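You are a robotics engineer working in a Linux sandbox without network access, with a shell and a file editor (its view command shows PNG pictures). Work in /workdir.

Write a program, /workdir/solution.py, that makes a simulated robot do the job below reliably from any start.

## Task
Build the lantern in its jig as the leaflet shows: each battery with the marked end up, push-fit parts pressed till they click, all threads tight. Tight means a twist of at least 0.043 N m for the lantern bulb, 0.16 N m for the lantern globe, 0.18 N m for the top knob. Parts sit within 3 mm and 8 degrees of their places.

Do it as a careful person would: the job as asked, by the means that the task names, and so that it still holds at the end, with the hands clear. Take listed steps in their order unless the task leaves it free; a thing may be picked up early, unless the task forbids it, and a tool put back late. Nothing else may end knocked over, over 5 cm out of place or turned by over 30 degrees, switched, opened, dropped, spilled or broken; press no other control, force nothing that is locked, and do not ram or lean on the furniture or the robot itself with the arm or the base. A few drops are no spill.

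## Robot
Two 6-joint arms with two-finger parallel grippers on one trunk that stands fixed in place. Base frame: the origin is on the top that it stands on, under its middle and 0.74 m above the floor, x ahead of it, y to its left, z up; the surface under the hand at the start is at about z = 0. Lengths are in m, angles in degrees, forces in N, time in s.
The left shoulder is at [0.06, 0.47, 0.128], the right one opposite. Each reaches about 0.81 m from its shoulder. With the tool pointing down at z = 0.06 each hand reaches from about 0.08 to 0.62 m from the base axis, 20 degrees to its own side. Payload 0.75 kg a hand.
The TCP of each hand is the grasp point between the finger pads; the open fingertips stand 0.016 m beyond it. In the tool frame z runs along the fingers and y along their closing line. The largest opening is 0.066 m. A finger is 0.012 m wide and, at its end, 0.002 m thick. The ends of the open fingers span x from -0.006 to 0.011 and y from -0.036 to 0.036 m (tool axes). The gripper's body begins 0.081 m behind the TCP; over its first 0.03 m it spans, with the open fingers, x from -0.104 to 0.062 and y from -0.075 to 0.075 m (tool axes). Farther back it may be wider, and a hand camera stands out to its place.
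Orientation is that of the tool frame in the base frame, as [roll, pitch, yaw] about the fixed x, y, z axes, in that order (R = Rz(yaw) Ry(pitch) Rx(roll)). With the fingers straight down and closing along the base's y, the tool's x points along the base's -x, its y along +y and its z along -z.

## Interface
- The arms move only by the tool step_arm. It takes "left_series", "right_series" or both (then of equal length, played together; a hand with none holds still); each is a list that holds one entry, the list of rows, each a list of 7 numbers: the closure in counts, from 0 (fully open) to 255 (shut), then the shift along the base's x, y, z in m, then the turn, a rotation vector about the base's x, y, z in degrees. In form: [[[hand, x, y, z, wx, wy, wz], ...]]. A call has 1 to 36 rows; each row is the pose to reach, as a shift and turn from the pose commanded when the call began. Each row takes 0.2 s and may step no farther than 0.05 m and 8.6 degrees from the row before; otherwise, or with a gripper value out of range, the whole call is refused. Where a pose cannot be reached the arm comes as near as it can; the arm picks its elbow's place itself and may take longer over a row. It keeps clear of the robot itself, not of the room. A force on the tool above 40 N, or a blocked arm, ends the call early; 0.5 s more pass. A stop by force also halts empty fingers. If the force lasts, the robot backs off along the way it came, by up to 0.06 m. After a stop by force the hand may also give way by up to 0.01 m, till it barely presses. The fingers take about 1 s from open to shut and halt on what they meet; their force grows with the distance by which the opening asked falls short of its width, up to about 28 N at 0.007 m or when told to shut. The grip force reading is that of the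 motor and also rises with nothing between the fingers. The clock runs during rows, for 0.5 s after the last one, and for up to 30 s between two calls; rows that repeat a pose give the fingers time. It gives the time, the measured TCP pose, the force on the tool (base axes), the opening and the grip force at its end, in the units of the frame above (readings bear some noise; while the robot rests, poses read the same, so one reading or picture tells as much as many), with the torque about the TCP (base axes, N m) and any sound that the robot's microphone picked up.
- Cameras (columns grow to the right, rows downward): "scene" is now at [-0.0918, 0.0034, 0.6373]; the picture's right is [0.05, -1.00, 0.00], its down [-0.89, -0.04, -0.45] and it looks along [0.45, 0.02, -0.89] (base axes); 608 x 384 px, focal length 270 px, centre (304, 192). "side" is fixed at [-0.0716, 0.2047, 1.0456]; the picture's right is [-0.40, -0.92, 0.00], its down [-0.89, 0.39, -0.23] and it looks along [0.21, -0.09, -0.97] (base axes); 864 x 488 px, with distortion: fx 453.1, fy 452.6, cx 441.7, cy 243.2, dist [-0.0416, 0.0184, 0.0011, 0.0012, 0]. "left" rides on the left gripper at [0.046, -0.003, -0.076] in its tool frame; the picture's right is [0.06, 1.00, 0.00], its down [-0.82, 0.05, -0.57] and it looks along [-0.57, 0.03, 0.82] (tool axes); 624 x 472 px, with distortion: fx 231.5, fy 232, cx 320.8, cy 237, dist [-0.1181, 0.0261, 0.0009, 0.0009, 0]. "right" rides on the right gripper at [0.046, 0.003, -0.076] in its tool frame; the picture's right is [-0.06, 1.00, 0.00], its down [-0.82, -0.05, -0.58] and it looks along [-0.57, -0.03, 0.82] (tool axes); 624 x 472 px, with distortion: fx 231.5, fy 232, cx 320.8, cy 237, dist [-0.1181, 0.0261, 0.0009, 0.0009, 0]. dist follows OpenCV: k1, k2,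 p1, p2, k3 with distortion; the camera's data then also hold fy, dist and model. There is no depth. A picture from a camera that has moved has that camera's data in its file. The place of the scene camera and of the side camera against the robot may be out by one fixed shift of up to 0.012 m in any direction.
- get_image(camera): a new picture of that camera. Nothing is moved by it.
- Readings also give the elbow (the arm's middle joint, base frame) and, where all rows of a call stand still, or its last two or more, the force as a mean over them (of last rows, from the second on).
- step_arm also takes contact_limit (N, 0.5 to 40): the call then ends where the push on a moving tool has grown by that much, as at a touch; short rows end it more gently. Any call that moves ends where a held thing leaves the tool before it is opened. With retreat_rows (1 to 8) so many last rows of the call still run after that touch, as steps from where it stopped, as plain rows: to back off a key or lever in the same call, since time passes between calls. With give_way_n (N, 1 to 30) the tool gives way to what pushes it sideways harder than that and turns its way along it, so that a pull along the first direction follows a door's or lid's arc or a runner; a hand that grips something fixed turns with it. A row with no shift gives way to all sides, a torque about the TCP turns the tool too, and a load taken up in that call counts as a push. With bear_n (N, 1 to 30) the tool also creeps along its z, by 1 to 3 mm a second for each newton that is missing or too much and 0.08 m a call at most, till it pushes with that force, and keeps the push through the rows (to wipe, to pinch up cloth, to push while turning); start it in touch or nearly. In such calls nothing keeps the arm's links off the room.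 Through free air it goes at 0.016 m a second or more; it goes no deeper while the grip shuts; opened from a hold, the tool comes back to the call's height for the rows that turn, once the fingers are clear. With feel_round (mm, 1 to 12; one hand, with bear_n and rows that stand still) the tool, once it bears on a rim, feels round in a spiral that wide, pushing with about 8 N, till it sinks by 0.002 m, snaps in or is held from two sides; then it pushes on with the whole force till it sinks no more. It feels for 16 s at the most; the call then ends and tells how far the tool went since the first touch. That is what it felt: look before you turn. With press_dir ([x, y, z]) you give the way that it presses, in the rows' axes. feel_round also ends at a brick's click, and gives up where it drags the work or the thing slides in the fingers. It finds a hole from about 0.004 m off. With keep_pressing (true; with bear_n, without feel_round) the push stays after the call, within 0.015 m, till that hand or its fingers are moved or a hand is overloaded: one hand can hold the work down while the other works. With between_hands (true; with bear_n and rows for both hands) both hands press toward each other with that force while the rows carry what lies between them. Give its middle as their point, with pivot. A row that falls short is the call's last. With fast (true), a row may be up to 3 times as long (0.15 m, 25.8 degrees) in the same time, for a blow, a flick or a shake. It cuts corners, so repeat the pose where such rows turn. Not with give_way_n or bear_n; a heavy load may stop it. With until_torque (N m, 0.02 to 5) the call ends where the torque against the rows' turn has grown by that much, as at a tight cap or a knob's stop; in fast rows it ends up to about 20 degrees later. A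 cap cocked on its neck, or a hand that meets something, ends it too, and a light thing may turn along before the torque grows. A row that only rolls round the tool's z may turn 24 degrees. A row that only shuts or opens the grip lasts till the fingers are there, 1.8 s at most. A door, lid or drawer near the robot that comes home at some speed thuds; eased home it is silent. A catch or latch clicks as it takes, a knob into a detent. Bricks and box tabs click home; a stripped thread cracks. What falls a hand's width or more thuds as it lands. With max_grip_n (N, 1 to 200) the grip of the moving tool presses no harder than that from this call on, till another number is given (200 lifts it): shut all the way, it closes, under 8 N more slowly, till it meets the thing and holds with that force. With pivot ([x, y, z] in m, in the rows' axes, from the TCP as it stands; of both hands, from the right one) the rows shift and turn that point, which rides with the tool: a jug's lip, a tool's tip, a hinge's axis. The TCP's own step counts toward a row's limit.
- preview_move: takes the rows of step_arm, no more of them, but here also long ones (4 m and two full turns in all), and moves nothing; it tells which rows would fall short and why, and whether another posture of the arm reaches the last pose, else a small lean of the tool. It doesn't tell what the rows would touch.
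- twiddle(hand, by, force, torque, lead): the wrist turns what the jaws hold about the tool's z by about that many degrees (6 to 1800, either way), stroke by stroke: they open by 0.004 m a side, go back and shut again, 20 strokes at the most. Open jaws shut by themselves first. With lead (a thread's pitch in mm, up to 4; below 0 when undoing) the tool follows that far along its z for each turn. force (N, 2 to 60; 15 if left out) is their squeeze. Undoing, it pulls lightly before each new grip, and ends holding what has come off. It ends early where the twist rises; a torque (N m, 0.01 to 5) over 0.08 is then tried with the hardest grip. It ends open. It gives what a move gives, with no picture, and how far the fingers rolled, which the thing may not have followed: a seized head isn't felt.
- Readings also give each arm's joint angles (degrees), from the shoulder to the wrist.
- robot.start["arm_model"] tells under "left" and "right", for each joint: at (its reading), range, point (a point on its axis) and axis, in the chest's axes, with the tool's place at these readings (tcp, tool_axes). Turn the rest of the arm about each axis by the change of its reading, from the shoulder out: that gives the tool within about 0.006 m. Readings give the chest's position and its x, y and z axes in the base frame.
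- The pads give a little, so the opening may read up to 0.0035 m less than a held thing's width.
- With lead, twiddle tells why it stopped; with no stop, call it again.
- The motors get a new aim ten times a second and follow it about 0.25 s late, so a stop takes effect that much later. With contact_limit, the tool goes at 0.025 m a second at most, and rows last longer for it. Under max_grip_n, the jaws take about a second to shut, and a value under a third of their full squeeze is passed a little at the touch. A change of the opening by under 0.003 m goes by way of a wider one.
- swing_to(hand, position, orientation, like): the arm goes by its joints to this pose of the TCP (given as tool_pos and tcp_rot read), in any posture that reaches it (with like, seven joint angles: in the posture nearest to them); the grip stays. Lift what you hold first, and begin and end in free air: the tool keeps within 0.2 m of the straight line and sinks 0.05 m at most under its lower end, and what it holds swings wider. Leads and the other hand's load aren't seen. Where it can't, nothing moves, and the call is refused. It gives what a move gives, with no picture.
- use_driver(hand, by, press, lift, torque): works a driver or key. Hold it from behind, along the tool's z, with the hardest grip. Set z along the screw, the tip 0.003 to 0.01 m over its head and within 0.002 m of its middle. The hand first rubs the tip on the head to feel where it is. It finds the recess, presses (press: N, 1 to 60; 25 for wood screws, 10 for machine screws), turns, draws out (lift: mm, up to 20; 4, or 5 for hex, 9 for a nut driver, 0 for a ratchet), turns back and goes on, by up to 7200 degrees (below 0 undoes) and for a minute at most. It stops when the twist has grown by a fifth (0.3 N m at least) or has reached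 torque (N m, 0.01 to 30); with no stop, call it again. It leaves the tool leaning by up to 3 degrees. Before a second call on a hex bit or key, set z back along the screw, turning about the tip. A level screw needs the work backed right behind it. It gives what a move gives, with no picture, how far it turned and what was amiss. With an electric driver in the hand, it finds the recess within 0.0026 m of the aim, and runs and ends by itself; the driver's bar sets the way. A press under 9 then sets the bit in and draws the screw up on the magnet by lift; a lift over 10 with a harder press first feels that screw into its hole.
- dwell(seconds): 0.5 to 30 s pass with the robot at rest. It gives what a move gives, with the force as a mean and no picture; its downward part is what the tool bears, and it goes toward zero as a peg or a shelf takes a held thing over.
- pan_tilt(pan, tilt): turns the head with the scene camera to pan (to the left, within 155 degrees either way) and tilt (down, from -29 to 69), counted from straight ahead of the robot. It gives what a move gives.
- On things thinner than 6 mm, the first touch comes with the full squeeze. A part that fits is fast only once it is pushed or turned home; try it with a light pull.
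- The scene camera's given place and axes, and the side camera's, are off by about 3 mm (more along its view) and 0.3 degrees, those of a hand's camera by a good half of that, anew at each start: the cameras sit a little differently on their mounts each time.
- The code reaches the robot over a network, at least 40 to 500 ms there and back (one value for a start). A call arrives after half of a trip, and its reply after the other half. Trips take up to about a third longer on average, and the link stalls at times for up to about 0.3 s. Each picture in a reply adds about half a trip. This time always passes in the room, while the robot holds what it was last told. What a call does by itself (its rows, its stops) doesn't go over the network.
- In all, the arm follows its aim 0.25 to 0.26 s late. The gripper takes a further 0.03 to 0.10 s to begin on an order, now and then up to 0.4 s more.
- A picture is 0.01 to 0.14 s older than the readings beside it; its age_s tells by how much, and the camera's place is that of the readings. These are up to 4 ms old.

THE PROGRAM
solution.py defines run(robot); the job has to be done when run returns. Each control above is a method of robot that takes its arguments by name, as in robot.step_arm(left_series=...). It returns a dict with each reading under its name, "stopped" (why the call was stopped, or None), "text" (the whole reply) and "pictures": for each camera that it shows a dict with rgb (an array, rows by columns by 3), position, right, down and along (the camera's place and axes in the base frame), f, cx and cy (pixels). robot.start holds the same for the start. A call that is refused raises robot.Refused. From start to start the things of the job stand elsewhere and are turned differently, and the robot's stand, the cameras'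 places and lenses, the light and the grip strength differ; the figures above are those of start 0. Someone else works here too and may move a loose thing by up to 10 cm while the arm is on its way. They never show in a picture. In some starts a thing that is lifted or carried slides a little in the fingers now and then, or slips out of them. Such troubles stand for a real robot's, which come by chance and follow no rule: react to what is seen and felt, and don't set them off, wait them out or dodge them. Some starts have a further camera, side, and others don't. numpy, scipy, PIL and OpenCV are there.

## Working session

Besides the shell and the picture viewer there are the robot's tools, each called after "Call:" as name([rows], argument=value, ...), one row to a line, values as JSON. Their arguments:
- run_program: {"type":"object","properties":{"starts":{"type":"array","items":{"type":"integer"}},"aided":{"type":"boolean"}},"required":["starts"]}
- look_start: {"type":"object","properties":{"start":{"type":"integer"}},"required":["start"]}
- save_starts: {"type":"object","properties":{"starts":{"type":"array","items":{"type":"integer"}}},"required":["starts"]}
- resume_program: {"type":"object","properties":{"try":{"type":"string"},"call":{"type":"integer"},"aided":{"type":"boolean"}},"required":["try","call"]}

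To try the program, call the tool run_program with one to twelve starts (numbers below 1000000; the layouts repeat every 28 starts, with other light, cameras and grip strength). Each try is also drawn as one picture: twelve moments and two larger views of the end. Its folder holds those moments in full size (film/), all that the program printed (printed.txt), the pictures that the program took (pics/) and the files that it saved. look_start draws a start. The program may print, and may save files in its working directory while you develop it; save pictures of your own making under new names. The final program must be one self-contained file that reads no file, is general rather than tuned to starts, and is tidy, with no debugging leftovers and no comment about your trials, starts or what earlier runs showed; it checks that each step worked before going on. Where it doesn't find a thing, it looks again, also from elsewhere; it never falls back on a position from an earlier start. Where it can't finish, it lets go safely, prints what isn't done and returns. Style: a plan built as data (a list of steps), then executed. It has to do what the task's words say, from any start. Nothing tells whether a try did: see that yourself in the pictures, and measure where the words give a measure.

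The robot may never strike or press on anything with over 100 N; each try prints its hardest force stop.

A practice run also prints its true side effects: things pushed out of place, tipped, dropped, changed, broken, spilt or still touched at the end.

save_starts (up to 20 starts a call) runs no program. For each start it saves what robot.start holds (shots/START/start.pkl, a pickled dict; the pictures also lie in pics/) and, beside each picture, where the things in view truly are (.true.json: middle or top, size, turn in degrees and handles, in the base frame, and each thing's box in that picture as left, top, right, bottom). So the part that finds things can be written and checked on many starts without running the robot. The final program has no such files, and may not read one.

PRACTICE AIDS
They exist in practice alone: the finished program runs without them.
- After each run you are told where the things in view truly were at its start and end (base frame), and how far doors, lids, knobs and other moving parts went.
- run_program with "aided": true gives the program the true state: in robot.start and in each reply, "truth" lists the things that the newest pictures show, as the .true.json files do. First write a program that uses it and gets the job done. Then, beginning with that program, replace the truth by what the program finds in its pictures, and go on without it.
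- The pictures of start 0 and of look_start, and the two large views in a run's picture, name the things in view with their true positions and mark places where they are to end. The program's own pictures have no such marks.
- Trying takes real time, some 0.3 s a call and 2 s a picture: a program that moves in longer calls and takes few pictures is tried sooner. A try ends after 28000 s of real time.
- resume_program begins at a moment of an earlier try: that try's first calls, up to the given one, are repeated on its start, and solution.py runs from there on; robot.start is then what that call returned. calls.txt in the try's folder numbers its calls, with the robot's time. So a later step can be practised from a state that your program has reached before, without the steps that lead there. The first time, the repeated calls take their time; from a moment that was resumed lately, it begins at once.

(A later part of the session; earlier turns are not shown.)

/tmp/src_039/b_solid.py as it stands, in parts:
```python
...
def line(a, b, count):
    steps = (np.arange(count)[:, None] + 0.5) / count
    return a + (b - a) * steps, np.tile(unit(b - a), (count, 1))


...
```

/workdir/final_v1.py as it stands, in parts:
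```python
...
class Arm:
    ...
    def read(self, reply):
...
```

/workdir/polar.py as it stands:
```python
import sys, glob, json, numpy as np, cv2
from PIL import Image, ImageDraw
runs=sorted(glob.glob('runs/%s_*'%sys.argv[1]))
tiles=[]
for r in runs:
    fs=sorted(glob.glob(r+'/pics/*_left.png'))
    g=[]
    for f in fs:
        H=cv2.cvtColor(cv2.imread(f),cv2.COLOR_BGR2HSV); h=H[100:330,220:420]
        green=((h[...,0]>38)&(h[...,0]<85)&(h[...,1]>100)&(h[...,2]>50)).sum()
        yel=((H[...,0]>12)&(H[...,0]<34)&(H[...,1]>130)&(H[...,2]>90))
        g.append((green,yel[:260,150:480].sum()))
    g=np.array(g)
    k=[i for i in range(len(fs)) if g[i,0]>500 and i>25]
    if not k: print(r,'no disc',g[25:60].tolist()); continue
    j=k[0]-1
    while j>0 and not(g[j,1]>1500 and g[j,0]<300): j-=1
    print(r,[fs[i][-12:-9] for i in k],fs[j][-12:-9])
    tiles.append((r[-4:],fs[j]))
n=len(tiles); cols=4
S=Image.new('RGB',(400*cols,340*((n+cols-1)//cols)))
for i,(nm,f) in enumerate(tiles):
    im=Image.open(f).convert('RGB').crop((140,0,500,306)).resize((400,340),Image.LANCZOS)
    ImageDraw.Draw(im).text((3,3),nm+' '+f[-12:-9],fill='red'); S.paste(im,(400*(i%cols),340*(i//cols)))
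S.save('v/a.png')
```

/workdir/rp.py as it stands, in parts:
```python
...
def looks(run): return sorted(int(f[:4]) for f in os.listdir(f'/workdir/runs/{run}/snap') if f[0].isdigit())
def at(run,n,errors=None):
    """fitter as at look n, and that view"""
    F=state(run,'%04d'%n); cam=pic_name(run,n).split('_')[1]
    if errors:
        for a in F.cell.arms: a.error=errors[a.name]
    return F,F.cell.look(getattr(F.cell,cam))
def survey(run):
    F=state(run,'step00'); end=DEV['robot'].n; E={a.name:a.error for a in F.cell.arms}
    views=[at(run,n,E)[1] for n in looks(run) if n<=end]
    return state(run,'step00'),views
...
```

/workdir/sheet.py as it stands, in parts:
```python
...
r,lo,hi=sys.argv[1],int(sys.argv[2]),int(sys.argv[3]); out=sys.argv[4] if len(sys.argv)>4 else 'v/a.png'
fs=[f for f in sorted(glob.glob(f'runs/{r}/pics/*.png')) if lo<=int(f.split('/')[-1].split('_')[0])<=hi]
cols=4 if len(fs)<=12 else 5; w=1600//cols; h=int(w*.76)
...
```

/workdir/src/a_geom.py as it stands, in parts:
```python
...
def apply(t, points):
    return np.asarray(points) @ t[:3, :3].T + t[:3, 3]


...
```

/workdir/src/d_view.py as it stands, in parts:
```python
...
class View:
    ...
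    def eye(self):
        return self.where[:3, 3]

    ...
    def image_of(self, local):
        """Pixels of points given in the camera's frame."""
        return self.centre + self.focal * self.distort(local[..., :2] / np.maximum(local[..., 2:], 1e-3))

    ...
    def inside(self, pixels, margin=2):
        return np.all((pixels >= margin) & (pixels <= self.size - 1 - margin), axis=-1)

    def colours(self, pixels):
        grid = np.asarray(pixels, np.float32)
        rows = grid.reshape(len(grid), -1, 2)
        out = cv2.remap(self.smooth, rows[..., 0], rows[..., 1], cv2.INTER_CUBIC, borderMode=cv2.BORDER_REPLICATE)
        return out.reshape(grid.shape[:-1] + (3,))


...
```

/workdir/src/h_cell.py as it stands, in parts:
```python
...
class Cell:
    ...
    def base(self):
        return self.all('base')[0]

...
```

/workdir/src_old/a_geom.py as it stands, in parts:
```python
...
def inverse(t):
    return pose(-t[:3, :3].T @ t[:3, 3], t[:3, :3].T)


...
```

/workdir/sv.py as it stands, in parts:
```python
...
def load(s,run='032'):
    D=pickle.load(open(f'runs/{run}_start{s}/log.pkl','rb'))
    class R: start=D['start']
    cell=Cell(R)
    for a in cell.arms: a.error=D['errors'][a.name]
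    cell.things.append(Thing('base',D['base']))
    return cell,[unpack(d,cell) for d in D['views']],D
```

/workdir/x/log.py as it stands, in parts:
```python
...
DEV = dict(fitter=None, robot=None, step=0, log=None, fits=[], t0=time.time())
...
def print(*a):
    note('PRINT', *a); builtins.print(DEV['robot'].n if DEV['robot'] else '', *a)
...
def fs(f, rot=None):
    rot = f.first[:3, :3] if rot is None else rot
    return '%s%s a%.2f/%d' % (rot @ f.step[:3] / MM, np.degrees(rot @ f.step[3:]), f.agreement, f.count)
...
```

Call:
run_program(starts=[1125,2246,2247,2248,2249,2250,2251,2264,2266,2267,2243,2253])

```text
start 1125: the program ran to its end; ended at 1322 s after 847 calls; force stops 0; side effects: none; picture: runs/049_start1125/film.png
truly, at the start (base frame, m): large battery middle [0.272, -0.149, 0.031], turned -27.0 degrees; large battery middle [0.194, 0.393, 0.031], turned -11.0 degrees; large battery middle [0.308, 0.255, 0.031], turned -65.0 degrees; large battery middle [0.322, 0.338, 0.031], turned 118.0 degrees; contact disc middle [0.081, 0.116, 0.008], turned 111.0 degrees; reflector cone middle [0.196, 0.059, 0.014], turned 77.0 degrees; diffuser tube middle [0.173, -0.117, 0.024], turned -132.0 degrees; globe gasket middle [0.138, -0.23, 0.004], turned 0.0 degrees; lantern hood middle [0.44, 0.442, 0.009], turned -54.0 degrees; sealing washer middle [0.136, 0.021, 0.004], turned 162.0 degrees; battery cover middle [0.432, 0.283, 0.045], turned -88.0 degrees; switch button middle [0.243, 0.269, 0.008], turned 124.0 degrees; lantern bulb middle [0.53, -0.2, 0.019], turned 95.0 degrees; lantern globe middle [0.288, -0.037, 0.062], turned -55.0 degrees; guard bar middle [0.413, -0.041, 0.058], turned -90.0 degrees; guard bar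 middle [0.413, -0.086, 0.058], turned -90.0 degrees
truly, at the end (base frame, m): large battery middle [0.321, 0.092, 0.041], turned -5.0 degrees; large battery middle [0.368, 0.139, 0.041], turned 59.0 degrees; large battery middle [0.368, 0.092, 0.041], turned -74.0 degrees; large battery middle [0.321, 0.139, 0.041], turned 99.0 degrees; contact disc middle [0.344, 0.116, 0.079], turned 57.0 degrees; reflector cone middle [0.344, 0.115, 0.107], turned 124.0 degrees; diffuser tube middle [0.344, 0.115, 0.144], turned -180.0 degrees; globe gasket middle [0.345, 0.116, 0.097], turned 56.0 degrees; lantern hood middle [0.344, 0.115, 0.198], turned -90.0 degrees; sealing washer middle [0.344, 0.115, 0.211], turned -165.0 degrees; battery cover middle [0.345, 0.115, 0.084], turned -90.0 degrees; switch button middle [0.302, 0.115, 0.101], turned 129.0 degrees; lantern globe middle [0.345, 0.115, 0.163], turned -17.0 degrees; guard bar middle [0.302, 0.072, 0.145], turned -89.0 degrees; guard bar middle [0.301, 0.158, 0.145], turned -75.0 degrees; guard bar middle [0.388, 0.073, 0.145], turned -1.0 degrees
124 battery: the battery is the other way round
146 battery: the left arm fell short
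847 steps done 20 clock 1322 real 2477 cpu 215

start 2246: the program ran to its end; ended at 1551 s after 945 calls; force stops 0; side effects: none; picture: runs/049_start2246/film.png
truly, at the start (base frame, m): large battery middle [0.085, 0.062, 0.031], turned 26.0 degrees; large battery middle [0.141, 0.259, 0.031], turned -45.0 degrees; large battery middle [0.269, 0.269, 0.031], turned -133.0 degrees; large battery middle [0.193, 0.359, 0.031], turned 177.0 degrees; contact disc middle [0.326, 0.416, 0.008], turned -55.0 degrees; reflector cone middle [0.272, -0.045, 0.014], turned -76.0 degrees; diffuser tube middle [0.403, -0.033, 0.024], turned -7.0 degrees; globe gasket middle [0.164, 0.166, 0.004], turned 133.0 degrees; lantern hood middle [0.475, 0.42, 0.009], turned -7.0 degrees; sealing washer middle [0.336, -0.263, 0.004], turned -112.0 degrees; battery cover middle [0.406, 0.249, 0.045], turned -93.0 degrees; switch button middle [0.19, -0.043, 0.008], turned 98.0 degrees; lantern bulb middle [0.076, 0.116, 0.019], turned -126.0 degrees; lantern globe middle [0.415, -0.225, 0.062], turned 81.0 degrees; guard bar middle [0.341, -0.06, 0.058], turned -89.0 degrees; guard bar middle [0.342, -0.105, 0.058], turned -89.0 degrees
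truly, at the end (base frame, m): large battery middle [0.272, 0.092, 0.041], turned -155.0 degrees; large battery middle [0.271, 0.138, 0.041], turned -31.0 degrees; large battery middle [0.318, 0.092, 0.041], turned -141.0 degrees; large battery middle [0.317, 0.138, 0.041], turned -110.0 degrees; contact disc middle [0.294, 0.115, 0.079], turned -151.0 degrees; reflector cone middle [0.295, 0.115, 0.107], turned 1.0 degrees; diffuser tube middle [0.294, 0.116, 0.144], turned 19.0 degrees; globe gasket middle [0.294, 0.116, 0.097], turned -100.0 degrees; lantern hood middle [0.294, 0.115, 0.198], turned -90.0 degrees; sealing washer middle [0.294, 0.115, 0.211], turned -33.0 degrees; battery cover middle [0.295, 0.115, 0.084], turned -90.0 degrees; switch button middle [0.252, 0.115, 0.101], turned 172.0 degrees; lantern bulb middle [0.295, 0.115, 0.135], turned 40.0 degrees; lantern globe middle [0.295, 0.115, 0.163], turned 161.0 degrees; guard bar middle [0.252, 0.072, 0.145], turned -105.0 degrees; guard bar middle [0.251, 0.158, 0.145], turned -75.0 degrees
111 battery: the battery is the other way round
945 steps done 20 clock 1551 real 2733 cpu 216

start 2247: the program ran to its end; ended at 1314 s after 965 calls; force stops 0; side effects: none; picture: runs/049_start2247/film.png
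truly, at the start (base frame, m): large battery middle [0.158, 0.212, 0.031], turned 52.0 degrees; large battery middle [0.082, 0.225, 0.031], turned 173.0 degrees; large battery middle [0.441, 0.07, 0.031], turned 19.0 degrees; large battery middle [0.26, 0.246, 0.031], turned -125.0 degrees; contact disc middle [0.165, 0.322, 0.008], turned 91.0 degrees; reflector cone middle [0.202, -0.031, 0.014], turned 53.0 degrees; diffuser tube middle [0.319, -0.204, 0.024], turned 179.0 degrees; globe gasket middle [0.305, -0.027, 0.004], turned 111.0 degrees; lantern hood middle [0.442, 0.425, 0.009], turned 172.0 degrees; sealing washer middle [0.261, -0.181, 0.004], turned 122.0 degrees; battery cover middle [0.451, 0.254, 0.045], turned -88.0 degrees; switch button middle [0.218, 0.15, 0.008], turned -36.0 degrees; lantern bulb middle [0.315, -0.298, 0.019], turned -179.0 degrees; lantern globe middle [0.392, -0.272, 0.062], turned -95.0 degrees; guard bar middle [0.389, -0.044, 0.058], turned -85.0 degrees; guard bar middle [0.394, -0.089, 0.058], turned -85.0 degrees
truly, at the end (base frame, m): large battery middle [0.321, 0.138, 0.041], turned 75.0 degrees; large battery middle [0.367, 0.093, 0.041], turned -151.0 degrees; large battery middle [0.367, 0.139, 0.041], turned -12.0 degrees; large battery middle [0.321, 0.093, 0.041], turned -124.0 degrees; contact disc middle [0.345, 0.116, 0.079], turned 32.0 degrees; reflector cone middle [0.344, 0.116, 0.107], turned 68.0 degrees; diffuser tube middle [0.344, 0.116, 0.144], turned -136.0 degrees; globe gasket middle [0.344, 0.116, 0.097], turned -117.0 degrees; lantern hood middle [0.345, 0.116, 0.198], turned 90.0 degrees; sealing washer middle [0.345, 0.116, 0.211], turned 149.0 degrees; battery cover middle [0.345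, 0.115, 0.084], turned -90.0 degrees; switch button middle [0.302, 0.115, 0.101], turned 143.0 degrees; lantern bulb middle [0.345, 0.115, 0.135], turned 157.0 degrees; lantern globe middle [0.345, 0.115, 0.163], turned -34.0 degrees; guard bar middle [0.388, 0.073, 0.145], turned -75.0 degrees; guard bar middle [0.301, 0.158, 0.145], turned -78.0 degrees
118 battery: the battery is the other way round
213 battery: the right arm was stopped in row 6 (right hand): the arm was blocked; the commanded pose is now the measured one
965 steps done 20 clock 1314 real 2384 cpu 191

start 2248: the program ran to its end; ended at 1815 s after 785 calls; force stops 0; side effects: none; picture: runs/049_start2248/film.png
truly, at the start (base frame, m): large battery middle [0.165, 0.111, 0.031], turned 71.0 degrees; large battery middle [0.219, 0.252, 0.031], turned 52.0 degrees; large battery middle [0.3, 0.266, 0.031], turned -24.0 degrees; large battery middle [0.334, 0.391, 0.031], turned 118.0 degrees; contact disc middle [0.054, 0.298, 0.008], turned 148.0 degrees; reflector cone middle [0.206, 0.015, 0.014], turned 174.0 degrees; diffuser tube middle [0.492, 0.011, 0.024], turned 19.0 degrees; globe gasket middle [0.138, -0.082, 0.004], turned -178.0 degrees; lantern hood middle [0.507, 0.412, 0.009], turned 167.0 degrees; sealing washer middle [0.226, -0.101, 0.004], turned 132.0 degrees; battery cover middle [0.451, 0.266, 0.045], turned -86.0 degrees; switch button middle [0.321, -0.19, 0.008], turned -7.0 degrees; lantern bulb middle [0.486, 0.069, 0.019], turned 32.0 degrees; lantern globe middle [0.311, -0.073, 0.062], turned -126.0 degrees; guard bar middle [0.415, -0.06, 0.058], turned -90.0 degrees; guard bar middle [0.415, -0.105, 0.058], turned -90.0 degrees
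truly, at the end (base frame, m): large battery middle [0.322, 0.138, 0.041], turned 102.0 degrees; large battery middle [0.322, 0.092, 0.041], turned -166.0 degrees; large battery middle [0.367, 0.138, 0.041], turned 102.0 degrees; large battery middle [0.368, 0.092, 0.041], turned 82.0 degrees; contact disc middle [0.344, 0.115, 0.079], turned 141.0 degrees; reflector cone middle [0.345, 0.116, 0.107], turned -137.0 degrees; diffuser tube middle [0.345, 0.115, 0.144], turned 49.0 degrees; globe gasket middle [0.345, 0.116, 0.097], turned -143.0 degrees; lantern hood middle [0.507, 0.412, 0.009], turned 167.0 degrees; sealing washer middle [0.226, -0.101, 0.004], turned 132.0 degrees; battery cover middle [0.345, 0.116, 0.084], turned -90.0 degrees; switch button middle [0.302, 0.115, 0.101], turned 8.0 degrees; lantern bulb middle [0.345, 0.115, 0.135], turned -117.0 degrees; lantern globe middle [0.343, -0.344, 0.03], turned -90.0 degrees; guard bar middle [0.415, -0.06, 0.058], turned -90.0 degrees; guard bar middle [0.415, -0.105, 0.058], turned -90.0 degrees
136 battery: the battery is the other way round
497 globe: the left hand lost its hold
784 Stopped: the globe is nowhere to be seen
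785 steps done 11 clock 1815 real 2677 cpu 448

start 2249: the program ran to its end; ended at 1447 s after 935 calls; force stops 0; side effects: none; picture: runs/049_start2249/film.png
truly, at the start (base frame, m): large battery middle [0.207, -0.042, 0.031], turned 129.0 degrees; large battery middle [0.044, 0.286, 0.031], turned 122.0 degrees; large battery middle [0.306, 0.318, 0.031], turned 147.0 degrees; large battery middle [0.585, 0.452, 0.031], turned -121.0 degrees; contact disc middle [0.212, 0.392, 0.008], turned 16.0 degrees; reflector cone middle [0.127, 0.264, 0.014], turned -131.0 degrees; diffuser tube middle [0.243, 0.07, 0.024], turned -80.0 degrees; globe gasket middle [0.513, -0.219, 0.004], turned -154.0 degrees; lantern hood middle [0.422, 0.418, 0.009], turned -25.0 degrees; sealing washer middle [0.461, 0.031, 0.004], turned 174.0 degrees; battery cover middle [0.443, 0.267, 0.045], turned -85.0 degrees; switch button middle [0.231, -0.123, 0.008], turned 60.0 degrees; lantern bulb middle [0.513, -0.294, 0.019], turned 42.0 degrees; lantern globe middle [0.146, -0.123, 0.062], turned -132.0 degrees; guard bar middle [0.403, -0.036, 0.058], turned -90.0 degrees; guard bar middle [0.403, -0.081, 0.058], turned -90.0 degrees
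truly, at the end (base frame, m): large battery middle [0.322, 0.093, 0.041], turned 79.0 degrees; large battery middle [0.322, 0.138, 0.041], turned 166.0 degrees; large battery middle [0.367, 0.093, 0.041], turned 126.0 degrees; large battery middle [0.368, 0.138, 0.041], turned -82.0 degrees; contact disc middle [0.344, 0.116, 0.079], turned -57.0 degrees; reflector cone middle [0.344, 0.115, 0.107], turned -106.0 degrees; diffuser tube middle [0.344, 0.115, 0.144], turned -93.0 degrees; globe gasket middle [0.344, 0.116, 0.097], turned -78.0 degrees; lantern hood middle [0.344, 0.115, 0.198], turned -90.0 degrees; sealing washer middle [0.344, 0.115, 0.211], turned 112.0 degrees; battery cover middle [0.344, 0.116, 0.084], turned -90.0 degrees; switch button middle [0.301, 0.115, 0.101], turned 164.0 degrees; lantern bulb middle [0.344, 0.116, 0.135], turned -154.0 degrees; lantern globe middle [0.344, 0.116, 0.163], turned -120.0 degrees; guard bar middle [0.388, 0.073, 0.145], turned 165.0 degrees; guard bar middle [0.301, 0.158, 0.145], turned -90.0 degrees
127 battery: the battery is the other way round
935 steps done 20 clock 1447 real 2689 cpu 211

start 2250: the program ran to its end; ended at 1317 s after 861 calls; force stops 0; side effects: none; picture: runs/049_start2250/film.png
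truly, at the start (base frame, m): large battery middle [0.321, 0.249, 0.031], turned -130.0 degrees; large battery middle [0.08, 0.31, 0.031], turned 37.0 degrees; large battery middle [0.471, 0.179, 0.031], turned -118.0 degrees; large battery middle [0.233, 0.468, 0.031], turned 172.0 degrees; contact disc middle [0.258, 0.37, 0.008], turned 55.0 degrees; reflector cone middle [0.165, 0.185, 0.014], turned -29.0 degrees; diffuser tube middle [0.121, 0.048, 0.024], turned -140.0 degrees; globe gasket middle [0.234, -0.192, 0.004], turned 22.0 degrees; lantern hood middle [0.464, 0.416, 0.009], turned -99.0 degrees; sealing washer middle [0.538, -0.239, 0.004], turned -8.0 degrees; battery cover middle [0.44, 0.28, 0.045], turned -90.0 degrees; switch button middle [0.457, 0.076, 0.008], turned 175.0 degrees; lantern bulb middle [0.329, -0.238, 0.019], turned -56.0 degrees; lantern globe middle [0.228, 0.078, 0.062], turned -86.0 degrees; guard bar middle [0.396, -0.05, 0.058], turned -83.0 degrees; guard bar middle [0.402, -0.094, 0.058], turned -83.0 degrees
truly, at the end (base frame, m): large battery middle [0.367, 0.093, 0.041], turned -138.0 degrees; large battery middle [0.322, 0.092, 0.041], turned 109.0 degrees; large battery middle [0.367, 0.138, 0.041], turned 8.0 degrees; large battery middle [0.321, 0.139, 0.041], turned 130.0 degrees; contact disc middle [0.345, 0.116, 0.079], turned -24.0 degrees; reflector cone middle [0.344, 0.116, 0.107], turned 42.0 degrees; diffuser tube middle [0.344, 0.115, 0.144], turned -108.0 degrees; globe gasket middle [0.345, 0.115, 0.097], turned 52.0 degrees; lantern hood middle [0.345, 0.115, 0.198], turned 90.0 degrees; sealing washer middle [0.345, 0.115, 0.211], turned -141.0 degrees; battery cover middle [0.345,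 0.115, 0.084], turned -90.0 degrees; switch button middle [0.302, 0.115, 0.101], turned -74.0 degrees; lantern bulb middle [0.345, 0.115, 0.135], turned -94.0 degrees; lantern globe middle [0.345, 0.115, 0.163], turned -54.0 degrees; guard bar middle [0.301, 0.158, 0.145], turned -59.0 degrees; guard bar middle [0.388, 0.073, 0.145], turned -135.0 degrees
122 battery: the battery is the other way round
861 steps done 20 clock 1317 real 2423 cpu 197

start 2251: the program ran to its end; ended at 1594 s after 918 calls; force stops 0; side effects: none; picture: runs/049_start2251/film.png
truly, at the start (base frame, m): large battery middle [0.171, 0.258, 0.031], turned -104.0 degrees; large battery middle [0.213, 0.336, 0.031], turned 47.0 degrees; large battery middle [0.484, 0.08, 0.031], turned -4.0 degrees; large battery middle [0.178, 0.531, 0.031], turned 73.0 degrees; contact disc middle [0.328, 0.445, 0.008], turned -102.0 degrees; reflector cone middle [0.24, 0.195, 0.014], turned -115.0 degrees; diffuser tube middle [0.292, 0.035, 0.024], turned 85.0 degrees; globe gasket middle [0.534, -0.168, 0.004], turned -33.0 degrees; lantern hood middle [0.564, 0.479, 0.009], turned 49.0 degrees; sealing washer middle [0.243, -0.082, 0.004], turned -69.0 degrees; battery cover middle [0.424, 0.303, 0.045], turned -95.0 degrees; switch button middle [0.268, 0.281, 0.008], turned -175.0 degrees; lantern bulb middle [0.168, -0.099, 0.019], turned -139.0 degrees; lantern globe middle [0.181, 0.076, 0.062], turned -136.0 degrees; guard bar middle [0.394, 0.016, 0.058], turned -79.0 degrees; guard bar middle [0.403, -0.029, 0.058], turned -79.0 degrees
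truly, at the end (base frame, m): large battery middle [0.322, 0.189, 0.041], turned -84.0 degrees; large battery middle [0.367, 0.142, 0.041], turned 52.0 degrees; large battery middle [0.368, 0.188, 0.041], turned -132.0 degrees; large battery middle [0.322, 0.142, 0.041], turned -165.0 degrees; contact disc middle [0.345, 0.166, 0.079], turned 157.0 degrees; reflector cone middle [0.344, 0.165, 0.107], turned -130.0 degrees; diffuser tube middle [0.345, 0.165, 0.144], turned 99.0 degrees; globe gasket middle [0.345, 0.166, 0.097], turned 35.0 degrees; lantern hood middle [0.345, 0.165, 0.198], turned -90.0 degrees; sealing washer middle [0.345, 0.165, 0.211], turned -34.0 degrees; battery cover middle [0.345, 0.165, 0.084], turned -90.0 degrees; switch button middle [0.302, 0.165, 0.101], turned -149.0 degrees; lantern bulb middle [0.345, 0.165, 0.135], turned 62.0 degrees; lantern globe middle [0.345, 0.165, 0.163], turned -93.0 degrees; guard bar middle [0.302, 0.208, 0.145], turned -74.0 degrees; guard bar middle [0.302, 0.122, 0.145], turned -75.0 degrees
918 steps done 20 clock 1594 real 2766 cpu 190

start 2264: the program ran to its end; ended at 1416 s after 887 calls; force stops 0; side effects: none; picture: runs/049_start2264/film.png
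truly, at the start (base frame, m): large battery middle [0.114, 0.148, 0.031], turned 129.0 degrees; large battery middle [0.136, 0.213, 0.031], turned -172.0 degrees; large battery middle [0.493, 0.176, 0.031], turned 40.0 degrees; large battery middle [0.334, 0.289, 0.031], turned 76.0 degrees; contact disc middle [0.222, 0.367, 0.008], turned 112.0 degrees; reflector cone middle [0.25, -0.02, 0.014], turned -90.0 degrees; diffuser tube middle [0.35, -0.103, 0.024], turned 120.0 degrees; globe gasket middle [0.14, 0.0, 0.004], turned 68.0 degrees; lantern hood middle [0.516, 0.446, 0.009], turned 23.0 degrees; sealing washer middle [0.347, -0.193, 0.004], turned 141.0 degrees; battery cover middle [0.433, 0.289, 0.045], turned -84.0 degrees; switch button middle [0.303, -0.104, 0.008], turned -71.0 degrees; lantern bulb middle [0.236, 0.095, 0.019], turned 60.0 degrees; lantern globe middle [0.447, 0.052, 0.062], turned 89.0 degrees; guard bar middle [0.428, -0.061, 0.058], turned -89.0 degrees; guard bar middle [0.429, -0.106, 0.058], turned -89.0 degrees
truly, at the end (base frame, m): large battery middle [0.367, 0.092, 0.041], turned 162.0 degrees; large battery middle [0.322, 0.093, 0.041], turned -35.0 degrees; large battery middle [0.368, 0.138, 0.041], turned 165.0 degrees; large battery middle [0.322, 0.138, 0.041], turned 61.0 degrees; contact disc middle [0.345, 0.115, 0.079], turned 40.0 degrees; reflector cone middle [0.345, 0.115, 0.107], turned -65.0 degrees; diffuser tube middle [0.345, 0.115, 0.144], turned 137.0 degrees; globe gasket middle [0.345, 0.115, 0.097], turned 99.0 degrees; lantern hood middle [0.345, 0.115, 0.198], turned -90.0 degrees; sealing washer middle [0.345, 0.115, 0.211], turned 145.0 degrees; battery cover middle [0.345, 0.115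, 0.084], turned -90.0 degrees; switch button middle [0.302, 0.115, 0.101], turned -39.0 degrees; lantern bulb middle [0.345, 0.115, 0.135], turned -83.0 degrees; lantern globe middle [0.345, 0.115, 0.163], turned 86.0 degrees; guard bar middle [0.302, 0.072, 0.145], turned -90.0 degrees; guard bar middle [0.302, 0.158, 0.145], turned -77.0 degrees
126 battery: the battery is the other way round
887 steps done 20 clock 1415 real 2682 cpu 177

start 2266: the program ran to its end; ended at 1331 s after 849 calls; force stops 0; side effects: none; picture: runs/049_start2266/film.png
truly, at the start (base frame, m): large battery middle [0.134, 0.245, 0.031], turned 90.0 degrees; large battery middle [0.072, 0.336, 0.031], turned 12.0 degrees; large battery middle [0.475, 0.091, 0.031], turned -94.0 degrees; large battery middle [0.322, 0.386, 0.031], turned -101.0 degrees; contact disc middle [0.24, 0.313, 0.008], turned -173.0 degrees; reflector cone middle [0.217, 0.148, 0.014], turned 136.0 degrees; diffuser tube middle [0.274, -0.08, 0.024], turned 81.0 degrees; globe gasket middle [0.609, -0.171, 0.004], turned -35.0 degrees; lantern hood middle [0.499, 0.446, 0.009], turned -85.0 degrees; sealing washer middle [0.334, -0.279, 0.004], turned 15.0 degrees; battery cover middle [0.438, 0.278, 0.045], turned -89.0 degrees; switch button middle [0.302, -0.182, 0.008], turned 90.0 degrees; lantern bulb middle [0.468, 0.032, 0.019], turned -46.0 degrees; lantern globe middle [0.163, -0.032, 0.062], turned 132.0 degrees; guard bar middle [0.413, -0.041, 0.058], turned -93.0 degrees; guard bar middle [0.411, -0.086, 0.058], turned -93.0 degrees
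truly, at the end (base frame, m): large battery middle [0.322, 0.138, 0.041], turned 113.0 degrees; large battery middle [0.322, 0.093, 0.041], turned 125.0 degrees; large battery middle [0.368, 0.139, 0.041], turned 8.0 degrees; large battery middle [0.368, 0.092, 0.041], turned -125.0 degrees; contact disc middle [0.345, 0.116, 0.079], turned 126.0 degrees; reflector cone middle [0.344, 0.116, 0.107], turned -101.0 degrees; diffuser tube middle [0.345, 0.115, 0.144], turned 112.0 degrees; globe gasket middle [0.345, 0.116, 0.097], turned -79.0 degrees; lantern hood middle [0.344, 0.116, 0.198], turned 90.0 degrees; sealing washer middle [0.344, 0.116, 0.211], turned 146.0 degrees; battery cover middle [0.345, 0.115, 0.084], turned -90.0 degrees; switch button middle [0.302, 0.115, 0.101], turned 121.0 degrees; lantern bulb middle [0.345, 0.115, 0.135], turned -156.0 degrees; lantern globe middle [0.345, 0.115, 0.163], turned 168.0 degrees; guard bar middle [0.301, 0.158, 0.145], turned -75.0 degrees; guard bar middle [0.388, 0.073, 0.145], turned -30.0 degrees
849 steps done 20 clock 1331 real 2355 cpu 173

start 2267: the program ran to its end; ended at 1315 s after 952 calls; force stops 0; side effects: none; picture: runs/049_start2267/film.png
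truly, at the start (base frame, m): large battery middle [0.134, 0.135, 0.031], turned -9.0 degrees; large battery middle [0.294, 0.287, 0.031], turned 21.0 degrees; large battery middle [0.486, 0.121, 0.031], turned -105.0 degrees; large battery middle [0.284, 0.23, 0.031], turned 82.0 degrees; contact disc middle [0.221, 0.452, 0.008], turned 81.0 degrees; reflector cone middle [0.178, -0.185, 0.014], turned -90.0 degrees; diffuser tube middle [0.2, 0.154, 0.024], turned -6.0 degrees; globe gasket middle [0.223, -0.051, 0.004], turned 125.0 degrees; lantern hood middle [0.443, 0.433, 0.009], turned 74.0 degrees; sealing washer middle [0.321, -0.129, 0.004], turned -154.0 degrees; battery cover middle [0.449, 0.261, 0.045], turned -89.0 degrees; switch button middle [0.295, -0.205, 0.008], turned -150.0 degrees; lantern bulb middle [0.369, -0.026, 0.019], turned 78.0 degrees; lantern globe middle [0.475, -0.272, 0.062], turned -91.0 degrees; guard bar middle [0.415, -0.06, 0.058], turned -90.0 degrees; guard bar middle [0.415, -0.105, 0.058], turned -90.0 degrees
truly, at the end (base frame, m): large battery middle [0.321, 0.139, 0.041], turned 8.0 degrees; large battery middle [0.322, 0.092, 0.041], turned 80.0 degrees; large battery middle [0.368, 0.138, 0.041], turned 34.0 degrees; large battery middle [0.368, 0.092, 0.041], turned 80.0 degrees; contact disc middle [0.345, 0.115, 0.079], turned 93.0 degrees; reflector cone middle [0.344, 0.115, 0.107], turned -60.0 degrees; diffuser tube middle [0.345, 0.115, 0.144], turned 9.0 degrees; globe gasket middle [0.345, 0.116, 0.097], turned 144.0 degrees; lantern hood middle [0.344, 0.115, 0.198], turned -91.0 degrees; sealing washer middle [0.344, 0.115, 0.211], turned -151.0 degrees; battery cover middle [0.345, 0.115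, 0.084], turned -90.0 degrees; switch button middle [0.302, 0.116, 0.101], turned -72.0 degrees; lantern bulb middle [0.345, 0.115, 0.135], turned -32.0 degrees; lantern globe middle [0.345, 0.115, 0.163], turned -26.0 degrees; guard bar middle [0.301, 0.073, 0.145], turned -91.0 degrees; guard bar middle [0.302, 0.159, 0.145], turned -75.0 degrees
134 battery: the battery is the other way round
952 steps done 20 clock 1314 real 2466 cpu 189

start 2243: the program ran to its end; ended at 1567 s after 962 calls; force stops 0; side effects: none; picture: runs/049_start2243/film.png
truly, at the start (base frame, m): large battery middle [0.21, 0.232, 0.031], turned -51.0 degrees; large battery middle [0.182, 0.416, 0.031], turned -66.0 degrees; large battery middle [0.405, 0.185, 0.031], turned 161.0 degrees; large battery middle [0.18, 0.297, 0.031], turned -101.0 degrees; contact disc middle [0.1, 0.121, 0.008], turned 175.0 degrees; reflector cone middle [0.42, 0.106, 0.014], turned -31.0 degrees; diffuser tube middle [0.283, -0.305, 0.024], turned -80.0 degrees; globe gasket middle [0.264, -0.065, 0.004], turned 55.0 degrees; lantern hood middle [0.493, 0.43, 0.009], turned -31.0 degrees; sealing washer middle [0.1, 0.023, 0.004], turned -91.0 degrees; battery cover middle [0.304, 0.339, 0.045], turned -91.0 degrees; switch button middle [0.327, -0.249, 0.008], turned -11.0 degrees; lantern bulb middle [0.455, 0.027, 0.019], turned -134.0 degrees; lantern globe middle [0.157, -0.125, 0.062], turned -90.0 degrees; guard bar middle [0.376, -0.063, 0.058], turned -91.0 degrees; guard bar middle [0.376, -0.108, 0.058], turned -91.0 degrees
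truly, at the end (base frame, m): large battery middle [0.318, 0.092, 0.041], turned -50.0 degrees; large battery middle [0.272, 0.092, 0.041], turned -32.0 degrees; large battery middle [0.272, 0.138, 0.041], turned 145.0 degrees; large battery middle [0.318, 0.138, 0.041], turned 33.0 degrees; contact disc middle [0.295, 0.115, 0.079], turned 138.0 degrees; reflector cone middle [0.295, 0.116, 0.107], turned -80.0 degrees; diffuser tube middle [0.295, 0.116, 0.144], turned 85.0 degrees; globe gasket middle [0.295, 0.115, 0.097], turned 88.0 degrees; lantern hood middle [0.295, 0.116, 0.198], turned -91.0 degrees; sealing washer middle [0.295, 0.115, 0.211], turned -146.0 degrees; battery cover middle [0.295, 0.115, 0.084], turned -90.0 degrees; switch button middle [0.252, 0.115, 0.101], turned 37.0 degrees; lantern bulb middle [0.295, 0.115, 0.135], turned 33.0 degrees; lantern globe middle [0.295, 0.115, 0.163], turned -70.0 degrees; guard bar middle [0.252, 0.158, 0.145], turned -91.0 degrees; guard bar middle [0.338, 0.158, 0.145], turned -76.0 degrees
116 battery: the battery is the other way round
962 steps done 20 clock 1567 real 2800 cpu 188

start 2253: the program ran to its end; ended at 1557 s after 979 calls; force stops 0; side effects: none; picture: runs/049_start2253/film.png
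truly, at the start (base frame, m): large battery middle [0.216, 0.096, 0.031], turned -177.0 degrees; large battery middle [0.223, 0.287, 0.031], turned -114.0 degrees; large battery middle [0.305, 0.245, 0.031], turned 117.0 degrees; large battery middle [0.219, 0.399, 0.031], turned -44.0 degrees; contact disc middle [0.305, 0.414, 0.008], turned -81.0 degrees; reflector cone middle [0.433, -0.173, 0.014], turned 34.0 degrees; diffuser tube middle [0.5, -0.165, 0.024], turned 32.0 degrees; globe gasket middle [0.224, -0.174, 0.004], turned 69.0 degrees; lantern hood middle [0.437, 0.438, 0.009], turned 179.0 degrees; sealing washer middle [0.242, -0.077, 0.004], turned -143.0 degrees; battery cover middle [0.423, 0.282, 0.045], turned 0.0 degrees; switch button middle [0.18, -0.021, 0.008], turned -151.0 degrees; lantern bulb middle [0.404, -0.239, 0.019], turned 105.0 degrees; lantern globe middle [0.277, -0.261, 0.062], turned 179.0 degrees; guard bar middle [0.318, -0.048, 0.058], turned -95.0 degrees; guard bar middle [0.315, -0.093, 0.058], turned -95.0 degrees
truly, at the end (base frame, m): large battery middle [0.322, 0.093, 0.041], turned -105.0 degrees; large battery middle [0.368, 0.092, 0.041], turned -110.0 degrees; large battery middle [0.368, 0.138, 0.041], turned 169.0 degrees; large battery middle [0.322, 0.138, 0.041], turned -67.0 degrees; contact disc middle [0.345, 0.116, 0.079], turned 176.0 degrees; reflector cone middle [0.345, 0.115, 0.107], turned 96.0 degrees; diffuser tube middle [0.345, 0.116, 0.144], turned -42.0 degrees; globe gasket middle [0.345, 0.116, 0.097], turned 96.0 degrees; lantern hood middle [0.344, 0.116, 0.198], turned 90.0 degrees; sealing washer middle [0.345, 0.116, 0.211], turned -164.0 degrees; battery cover middle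 [0.345, 0.116, 0.084], turned -90.0 degrees; switch button middle [0.302, 0.115, 0.101], turned -75.0 degrees; lantern bulb middle [0.345, 0.116, 0.135], turned -144.0 degrees; lantern globe middle [0.345, 0.116, 0.163], turned -119.0 degrees; guard bar middle [0.302, 0.072, 0.145], turned -90.0 degrees; guard bar middle [0.301, 0.158, 0.145], turned -75.0 degrees
124 battery: the battery is the other way round
979 steps done 20 clock 1557 real 2675 cpu 174
```

```bash
cd /workdir && cp final_v1.py /tmp/final_v1.py; python3 - <<'E'
s=open('polar.py').read()
s=s.replace("fs=sorted(glob.glob(r+'/pics/*_left.png'))","fs=sorted(glob.glob(r+'/pics/*_left.png')+glob.glob(r+'/pics/*_right.png'),key=lambda f:int(f.split('/')[-1].split('_')[0]))")
s=s.replace("and i>25]","and i>38]").replace("    print(r,[fs[i][-12:-9] for i in k],fs[j][-12:-9])\n","").replace("f[-12:-9]","f.split('/')[-1]")
open('polar.py','w').write(s)
E
python3 polar.py 049; grep -n "" runs/049_start2248/log.txt | sed -n '/== STEP 11/,$p' | cut -c1-170 | grep -v look_at | head -50; grep -c SWAPPED runs/049_*/log.txt | tr '\n' ' '
```

```text
211: 463 == STEP 11 globe clock 800 real 1389 cpu 142
212: 463 LEG globe right hold 0 lean 0 cost 2.0 [312. -72.  -0.] t0 y58 -> [170.   0.   0.] t0 y75 cpu 4
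213: 466  sighted globe True [-0.1  0.6 -0.2][-0.   0.1 -0.1] a0.96/98
214: 475  hold [-1.  -1.3  0.5] [-0.2 -0.3  0.3]  a0.81/75 a0.83/75 a0.49/77 a0.36/80 w 58.0
215: 477  hold [-1.1 -1.3  0.6] [-0.2 -0.3  0.3]  a0.98/75 w 58.0
216: 479  aligned [1.1 0.  1.9] F [-0.6 -8.8 -2. ]
217: 481  lower True [ 0.1  0.9 -0.9] lags -0.2:1N 2.2:8N 
218: 484  sighted globe True [-0.6 -0.  -0.2][-0.2  0.1 -0.1] a0.93/98
219: 484 LEG globe left hold 0 lean 0 cost 1.0 [169.  -0.  -0.] t0 y-75 -> SEAT cpu 0
220: 487  sighted globe True [ 0.4 -2.  -0.2][0.1 0.1 0.2] a0.95/97
221: 496  hold [ 0.2  0.3 -0.5] [ 0.2 -0.   0.2]  a1.00/76 w 57.4
222: 497    >> heard: thud | stopped in row 10 (left hand): the held thing left the tool; the commanded pose is now the measured one
223: 497 PRINT globe: the left hand lost its hold
224: 499 FIND ['globe'] [265.9  68.2 273.6]
227: 504 best globe None 0.00 cpu 3
230: 510 best globe None 0.00 cpu 3
233: 514 best globe None 0.00 cpu 3
239: 527 best globe None 0.00 cpu 2
241: 530  sighted globe False [-0.9  0.9 -0. ][-2.4 -1.   0. ] a0.41/70
242: 530 FIND ['globe'] [265.9  68.2 273.6]
245: 535 best globe None 0.00 cpu 3
248: 540 best globe None 0.00 cpu 3
251: 544 best globe None 0.00 cpu 3
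257: 557 best globe None 0.00 cpu 3
258: 557 NO ROUTE []
260: 560  sighted globe False [ 2.6 -0.1 -0. ][-2.6 -3.2  0. ] a0.26/63
261: 560 FIND ['globe'] [265.9  68.2 273.6]
264: 565 best globe None 0.00 cpu 2
267: 570 best globe None 0.00 cpu 3
270: 574 best globe None 0.00 cpu 3
275: 585 best globe None 0.00 cpu 3
280: 594 best globe None 0.00 cpu 3
286: 606 best globe None 0.00 cpu 3
294: 623 best globe None 0.00 cpu 5
300: 634 best globe None 0.00 cpu 4
301: 634 NO ROUTE []
303: 636  sighted globe False [-1.4  0.6  0. ][ 0.1 -2.4 -0. ] a0.41/65
304: 636 FIND ['globe'] [265.9  68.2 273.6]
307: 640 best globe None 0.00 cpu 3
310: 646 best globe None 0.00 cpu 4
313: 650 best globe None 0.00 cpu 3
317: 658 best globe None 0.00 cpu 3
322: 669 best globe None 0.00 cpu 4
330: 686 best globe None 0.00 cpu 6
336: 699 best globe None 0.00 cpu 7
343: 714 best globe None 0.00 cpu 7
352: 734 best globe None 0.00 cpu 7
359: 749 best globe None 0.00 cpu 7
366: 765 best globe None 0.00 cpu 7
374: 784 best globe None 0.00 cpu 7
runs/049_start1125/log.txt:1 runs/049_start2243/log.txt:1 runs/049_start2246/log.txt:1 runs/049_start2247/log.txt:1 runs/049_start2248/log.txt:1 runs/049_start2249/log.txt:1 runs/049_start2250/log.txt:1 runs/049_start2251/log.txt:1 runs/049_start2253/log.txt:1 runs/049_start2264/log.txt:1 runs/049_start2266/log.txt:1 runs/049_start2267/log.txt:1 
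```

View /workdir/v/a.png

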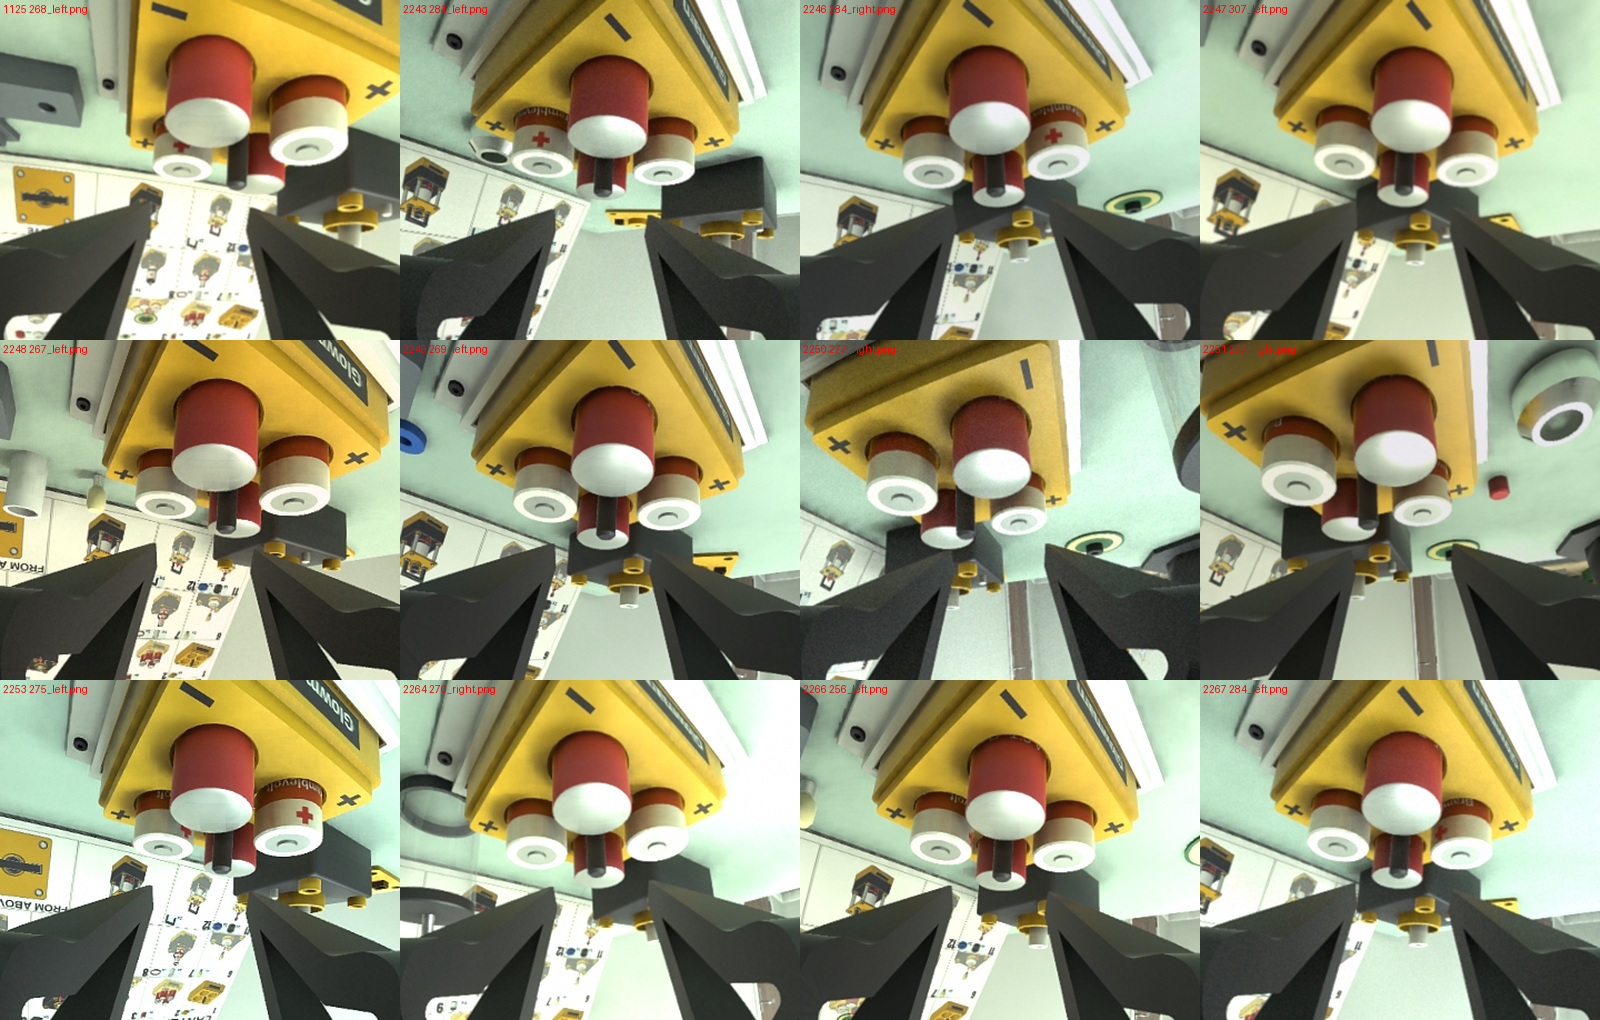

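View /workdir/runs/049_start2248/film.png

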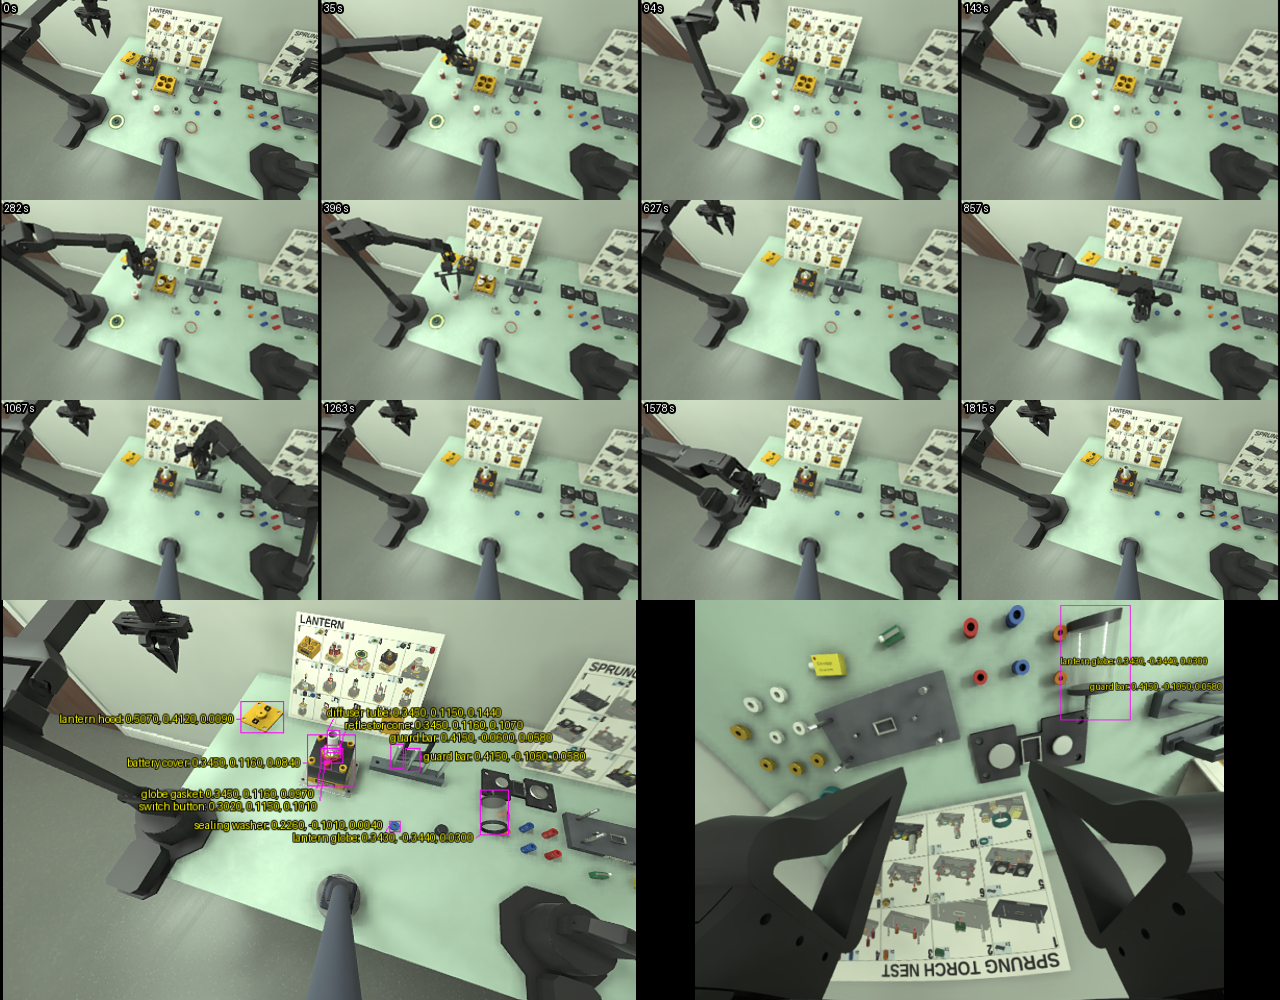

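```bash
cd /workdir && for f in runs/03[89]_*/log.txt runs/04[01579]_*/log.txt; do awk -v f=${f:5:14} '/PRINT.*(lost its hold|no longer between)/{d=$0; getline a; getline b; w=1; next} w&&/FIND/{s=$0} w&&/ best /&&!/None/{print f, substr(d,1,22), "|", substr(s,6,50), "|", substr($0,6,50); w=0} w&&/(Stopped|== STEP)/{print f, substr(d,1,22), "| NOT FOUND", $0; w=0}' $f; done | cut -c1-170; python3 - <<'E'
import json,glob
for d in ('shots/0','shots/8','shots/11','shots/3'):
    fs=glob.glob(d+'/**/*.true.json',recursive=True); seen={}
    for f in fs:
        j=json.load(open(f)); j=j['things'] if isinstance(j,dict) else j
        for t in j:
            m=t.get('middle') or t.get('top')
            if m and -0.48<m[1]<-0.25: seen[(t['name'],tuple(m))]=t.get('size')
    print(d,[(k[0],k[1],v) for k,v in seen.items()][:8])
E
```

```text
040_start21/lo  843 PRINT washer: the |  | best washer [179.  12.  -0.] t0 y4 1.00 cpu 0
040_start4/log  242 PRINT battery: th | FIND ['battery'] [ 97.1 150.4 168.8] | best battery [ 64. 151.  16.] t90 y-1 0.89 cpu 4
045_start37/lo  705 PRINT hood: the l |  | best hood [434. 367.  -1.] t0 y-121 0.97 cpu 2
045_start41/lo  149 PRINT battery: th |  | best battery [ 68. 189.  15.] t90 y32 0.78 cpu 4
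047_start59/lo  174 PRINT battery: th | FIND ['battery'] [252.4 271.4 228. ] | best battery [223. 368.  -0.] t0 y0 0.58 cpu 4
049_start2248/  497 PRINT globe: the  | NOT FOUND  784 PRINT Stopped: the globe is nowhere to be seen
shots/0 []
shots/8 []
shots/11 []
shots/3 []
```

```bash
cd /workdir && cat > t49.py <<'E'
from rp import *
import io
tiles=[]
for run in ['049_start2248','049_start2246','049_start2251','049_start2243','049_start2267','047_start28']:
    DEV['log']=io.StringIO(); F,views=survey(run); by=F.cell.base.where[1,3]
    if run=='049_start2248': views=[at(run,n)[1] for n in looks(run) if 560<n<700]
    g=np.stack(np.meshgrid(np.arange(.6,.05,-.001),by+np.arange(-.3,-.7,-.001),indexing='ij'),-1); G=np.dstack([g,0*g[...,0]+.005])
    best=np.zeros(g.shape[:2]); out=np.zeros(g.shape[:2]+(3,))
    for v in views:
        loc=apply(inverse(v.where),G); px=v.image_of(loc); w=(v.eye[2]/np.linalg.norm(loc,axis=-1))**3*(v.inside(px,3)&(px[...,1]<v.last_row*.85)&(loc[...,2]>.05))
        c=v.colours(px); out[w>best]=c[w>best]; best=np.maximum(best,w)
    out=np.uint8(out.clip(0,255)).copy(); cv2.line(out,(140,0),(140,550),(255,0,0)); cv2.putText(out,run[4:]+' by %.0f'%(by*1e3),(3,15),0,.5,(0,0,255)); tiles.append(cv2.resize(out,(266,366),interpolation=cv2.INTER_AREA) if 0 else out[:550,:400])
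S=np.vstack([np.hstack(tiles[:3]),np.hstack(tiles[3:])]); cv2.imwrite('v/a.png',S[...,::-1])
E
python3 t49.py
```

```text
(no output)
```

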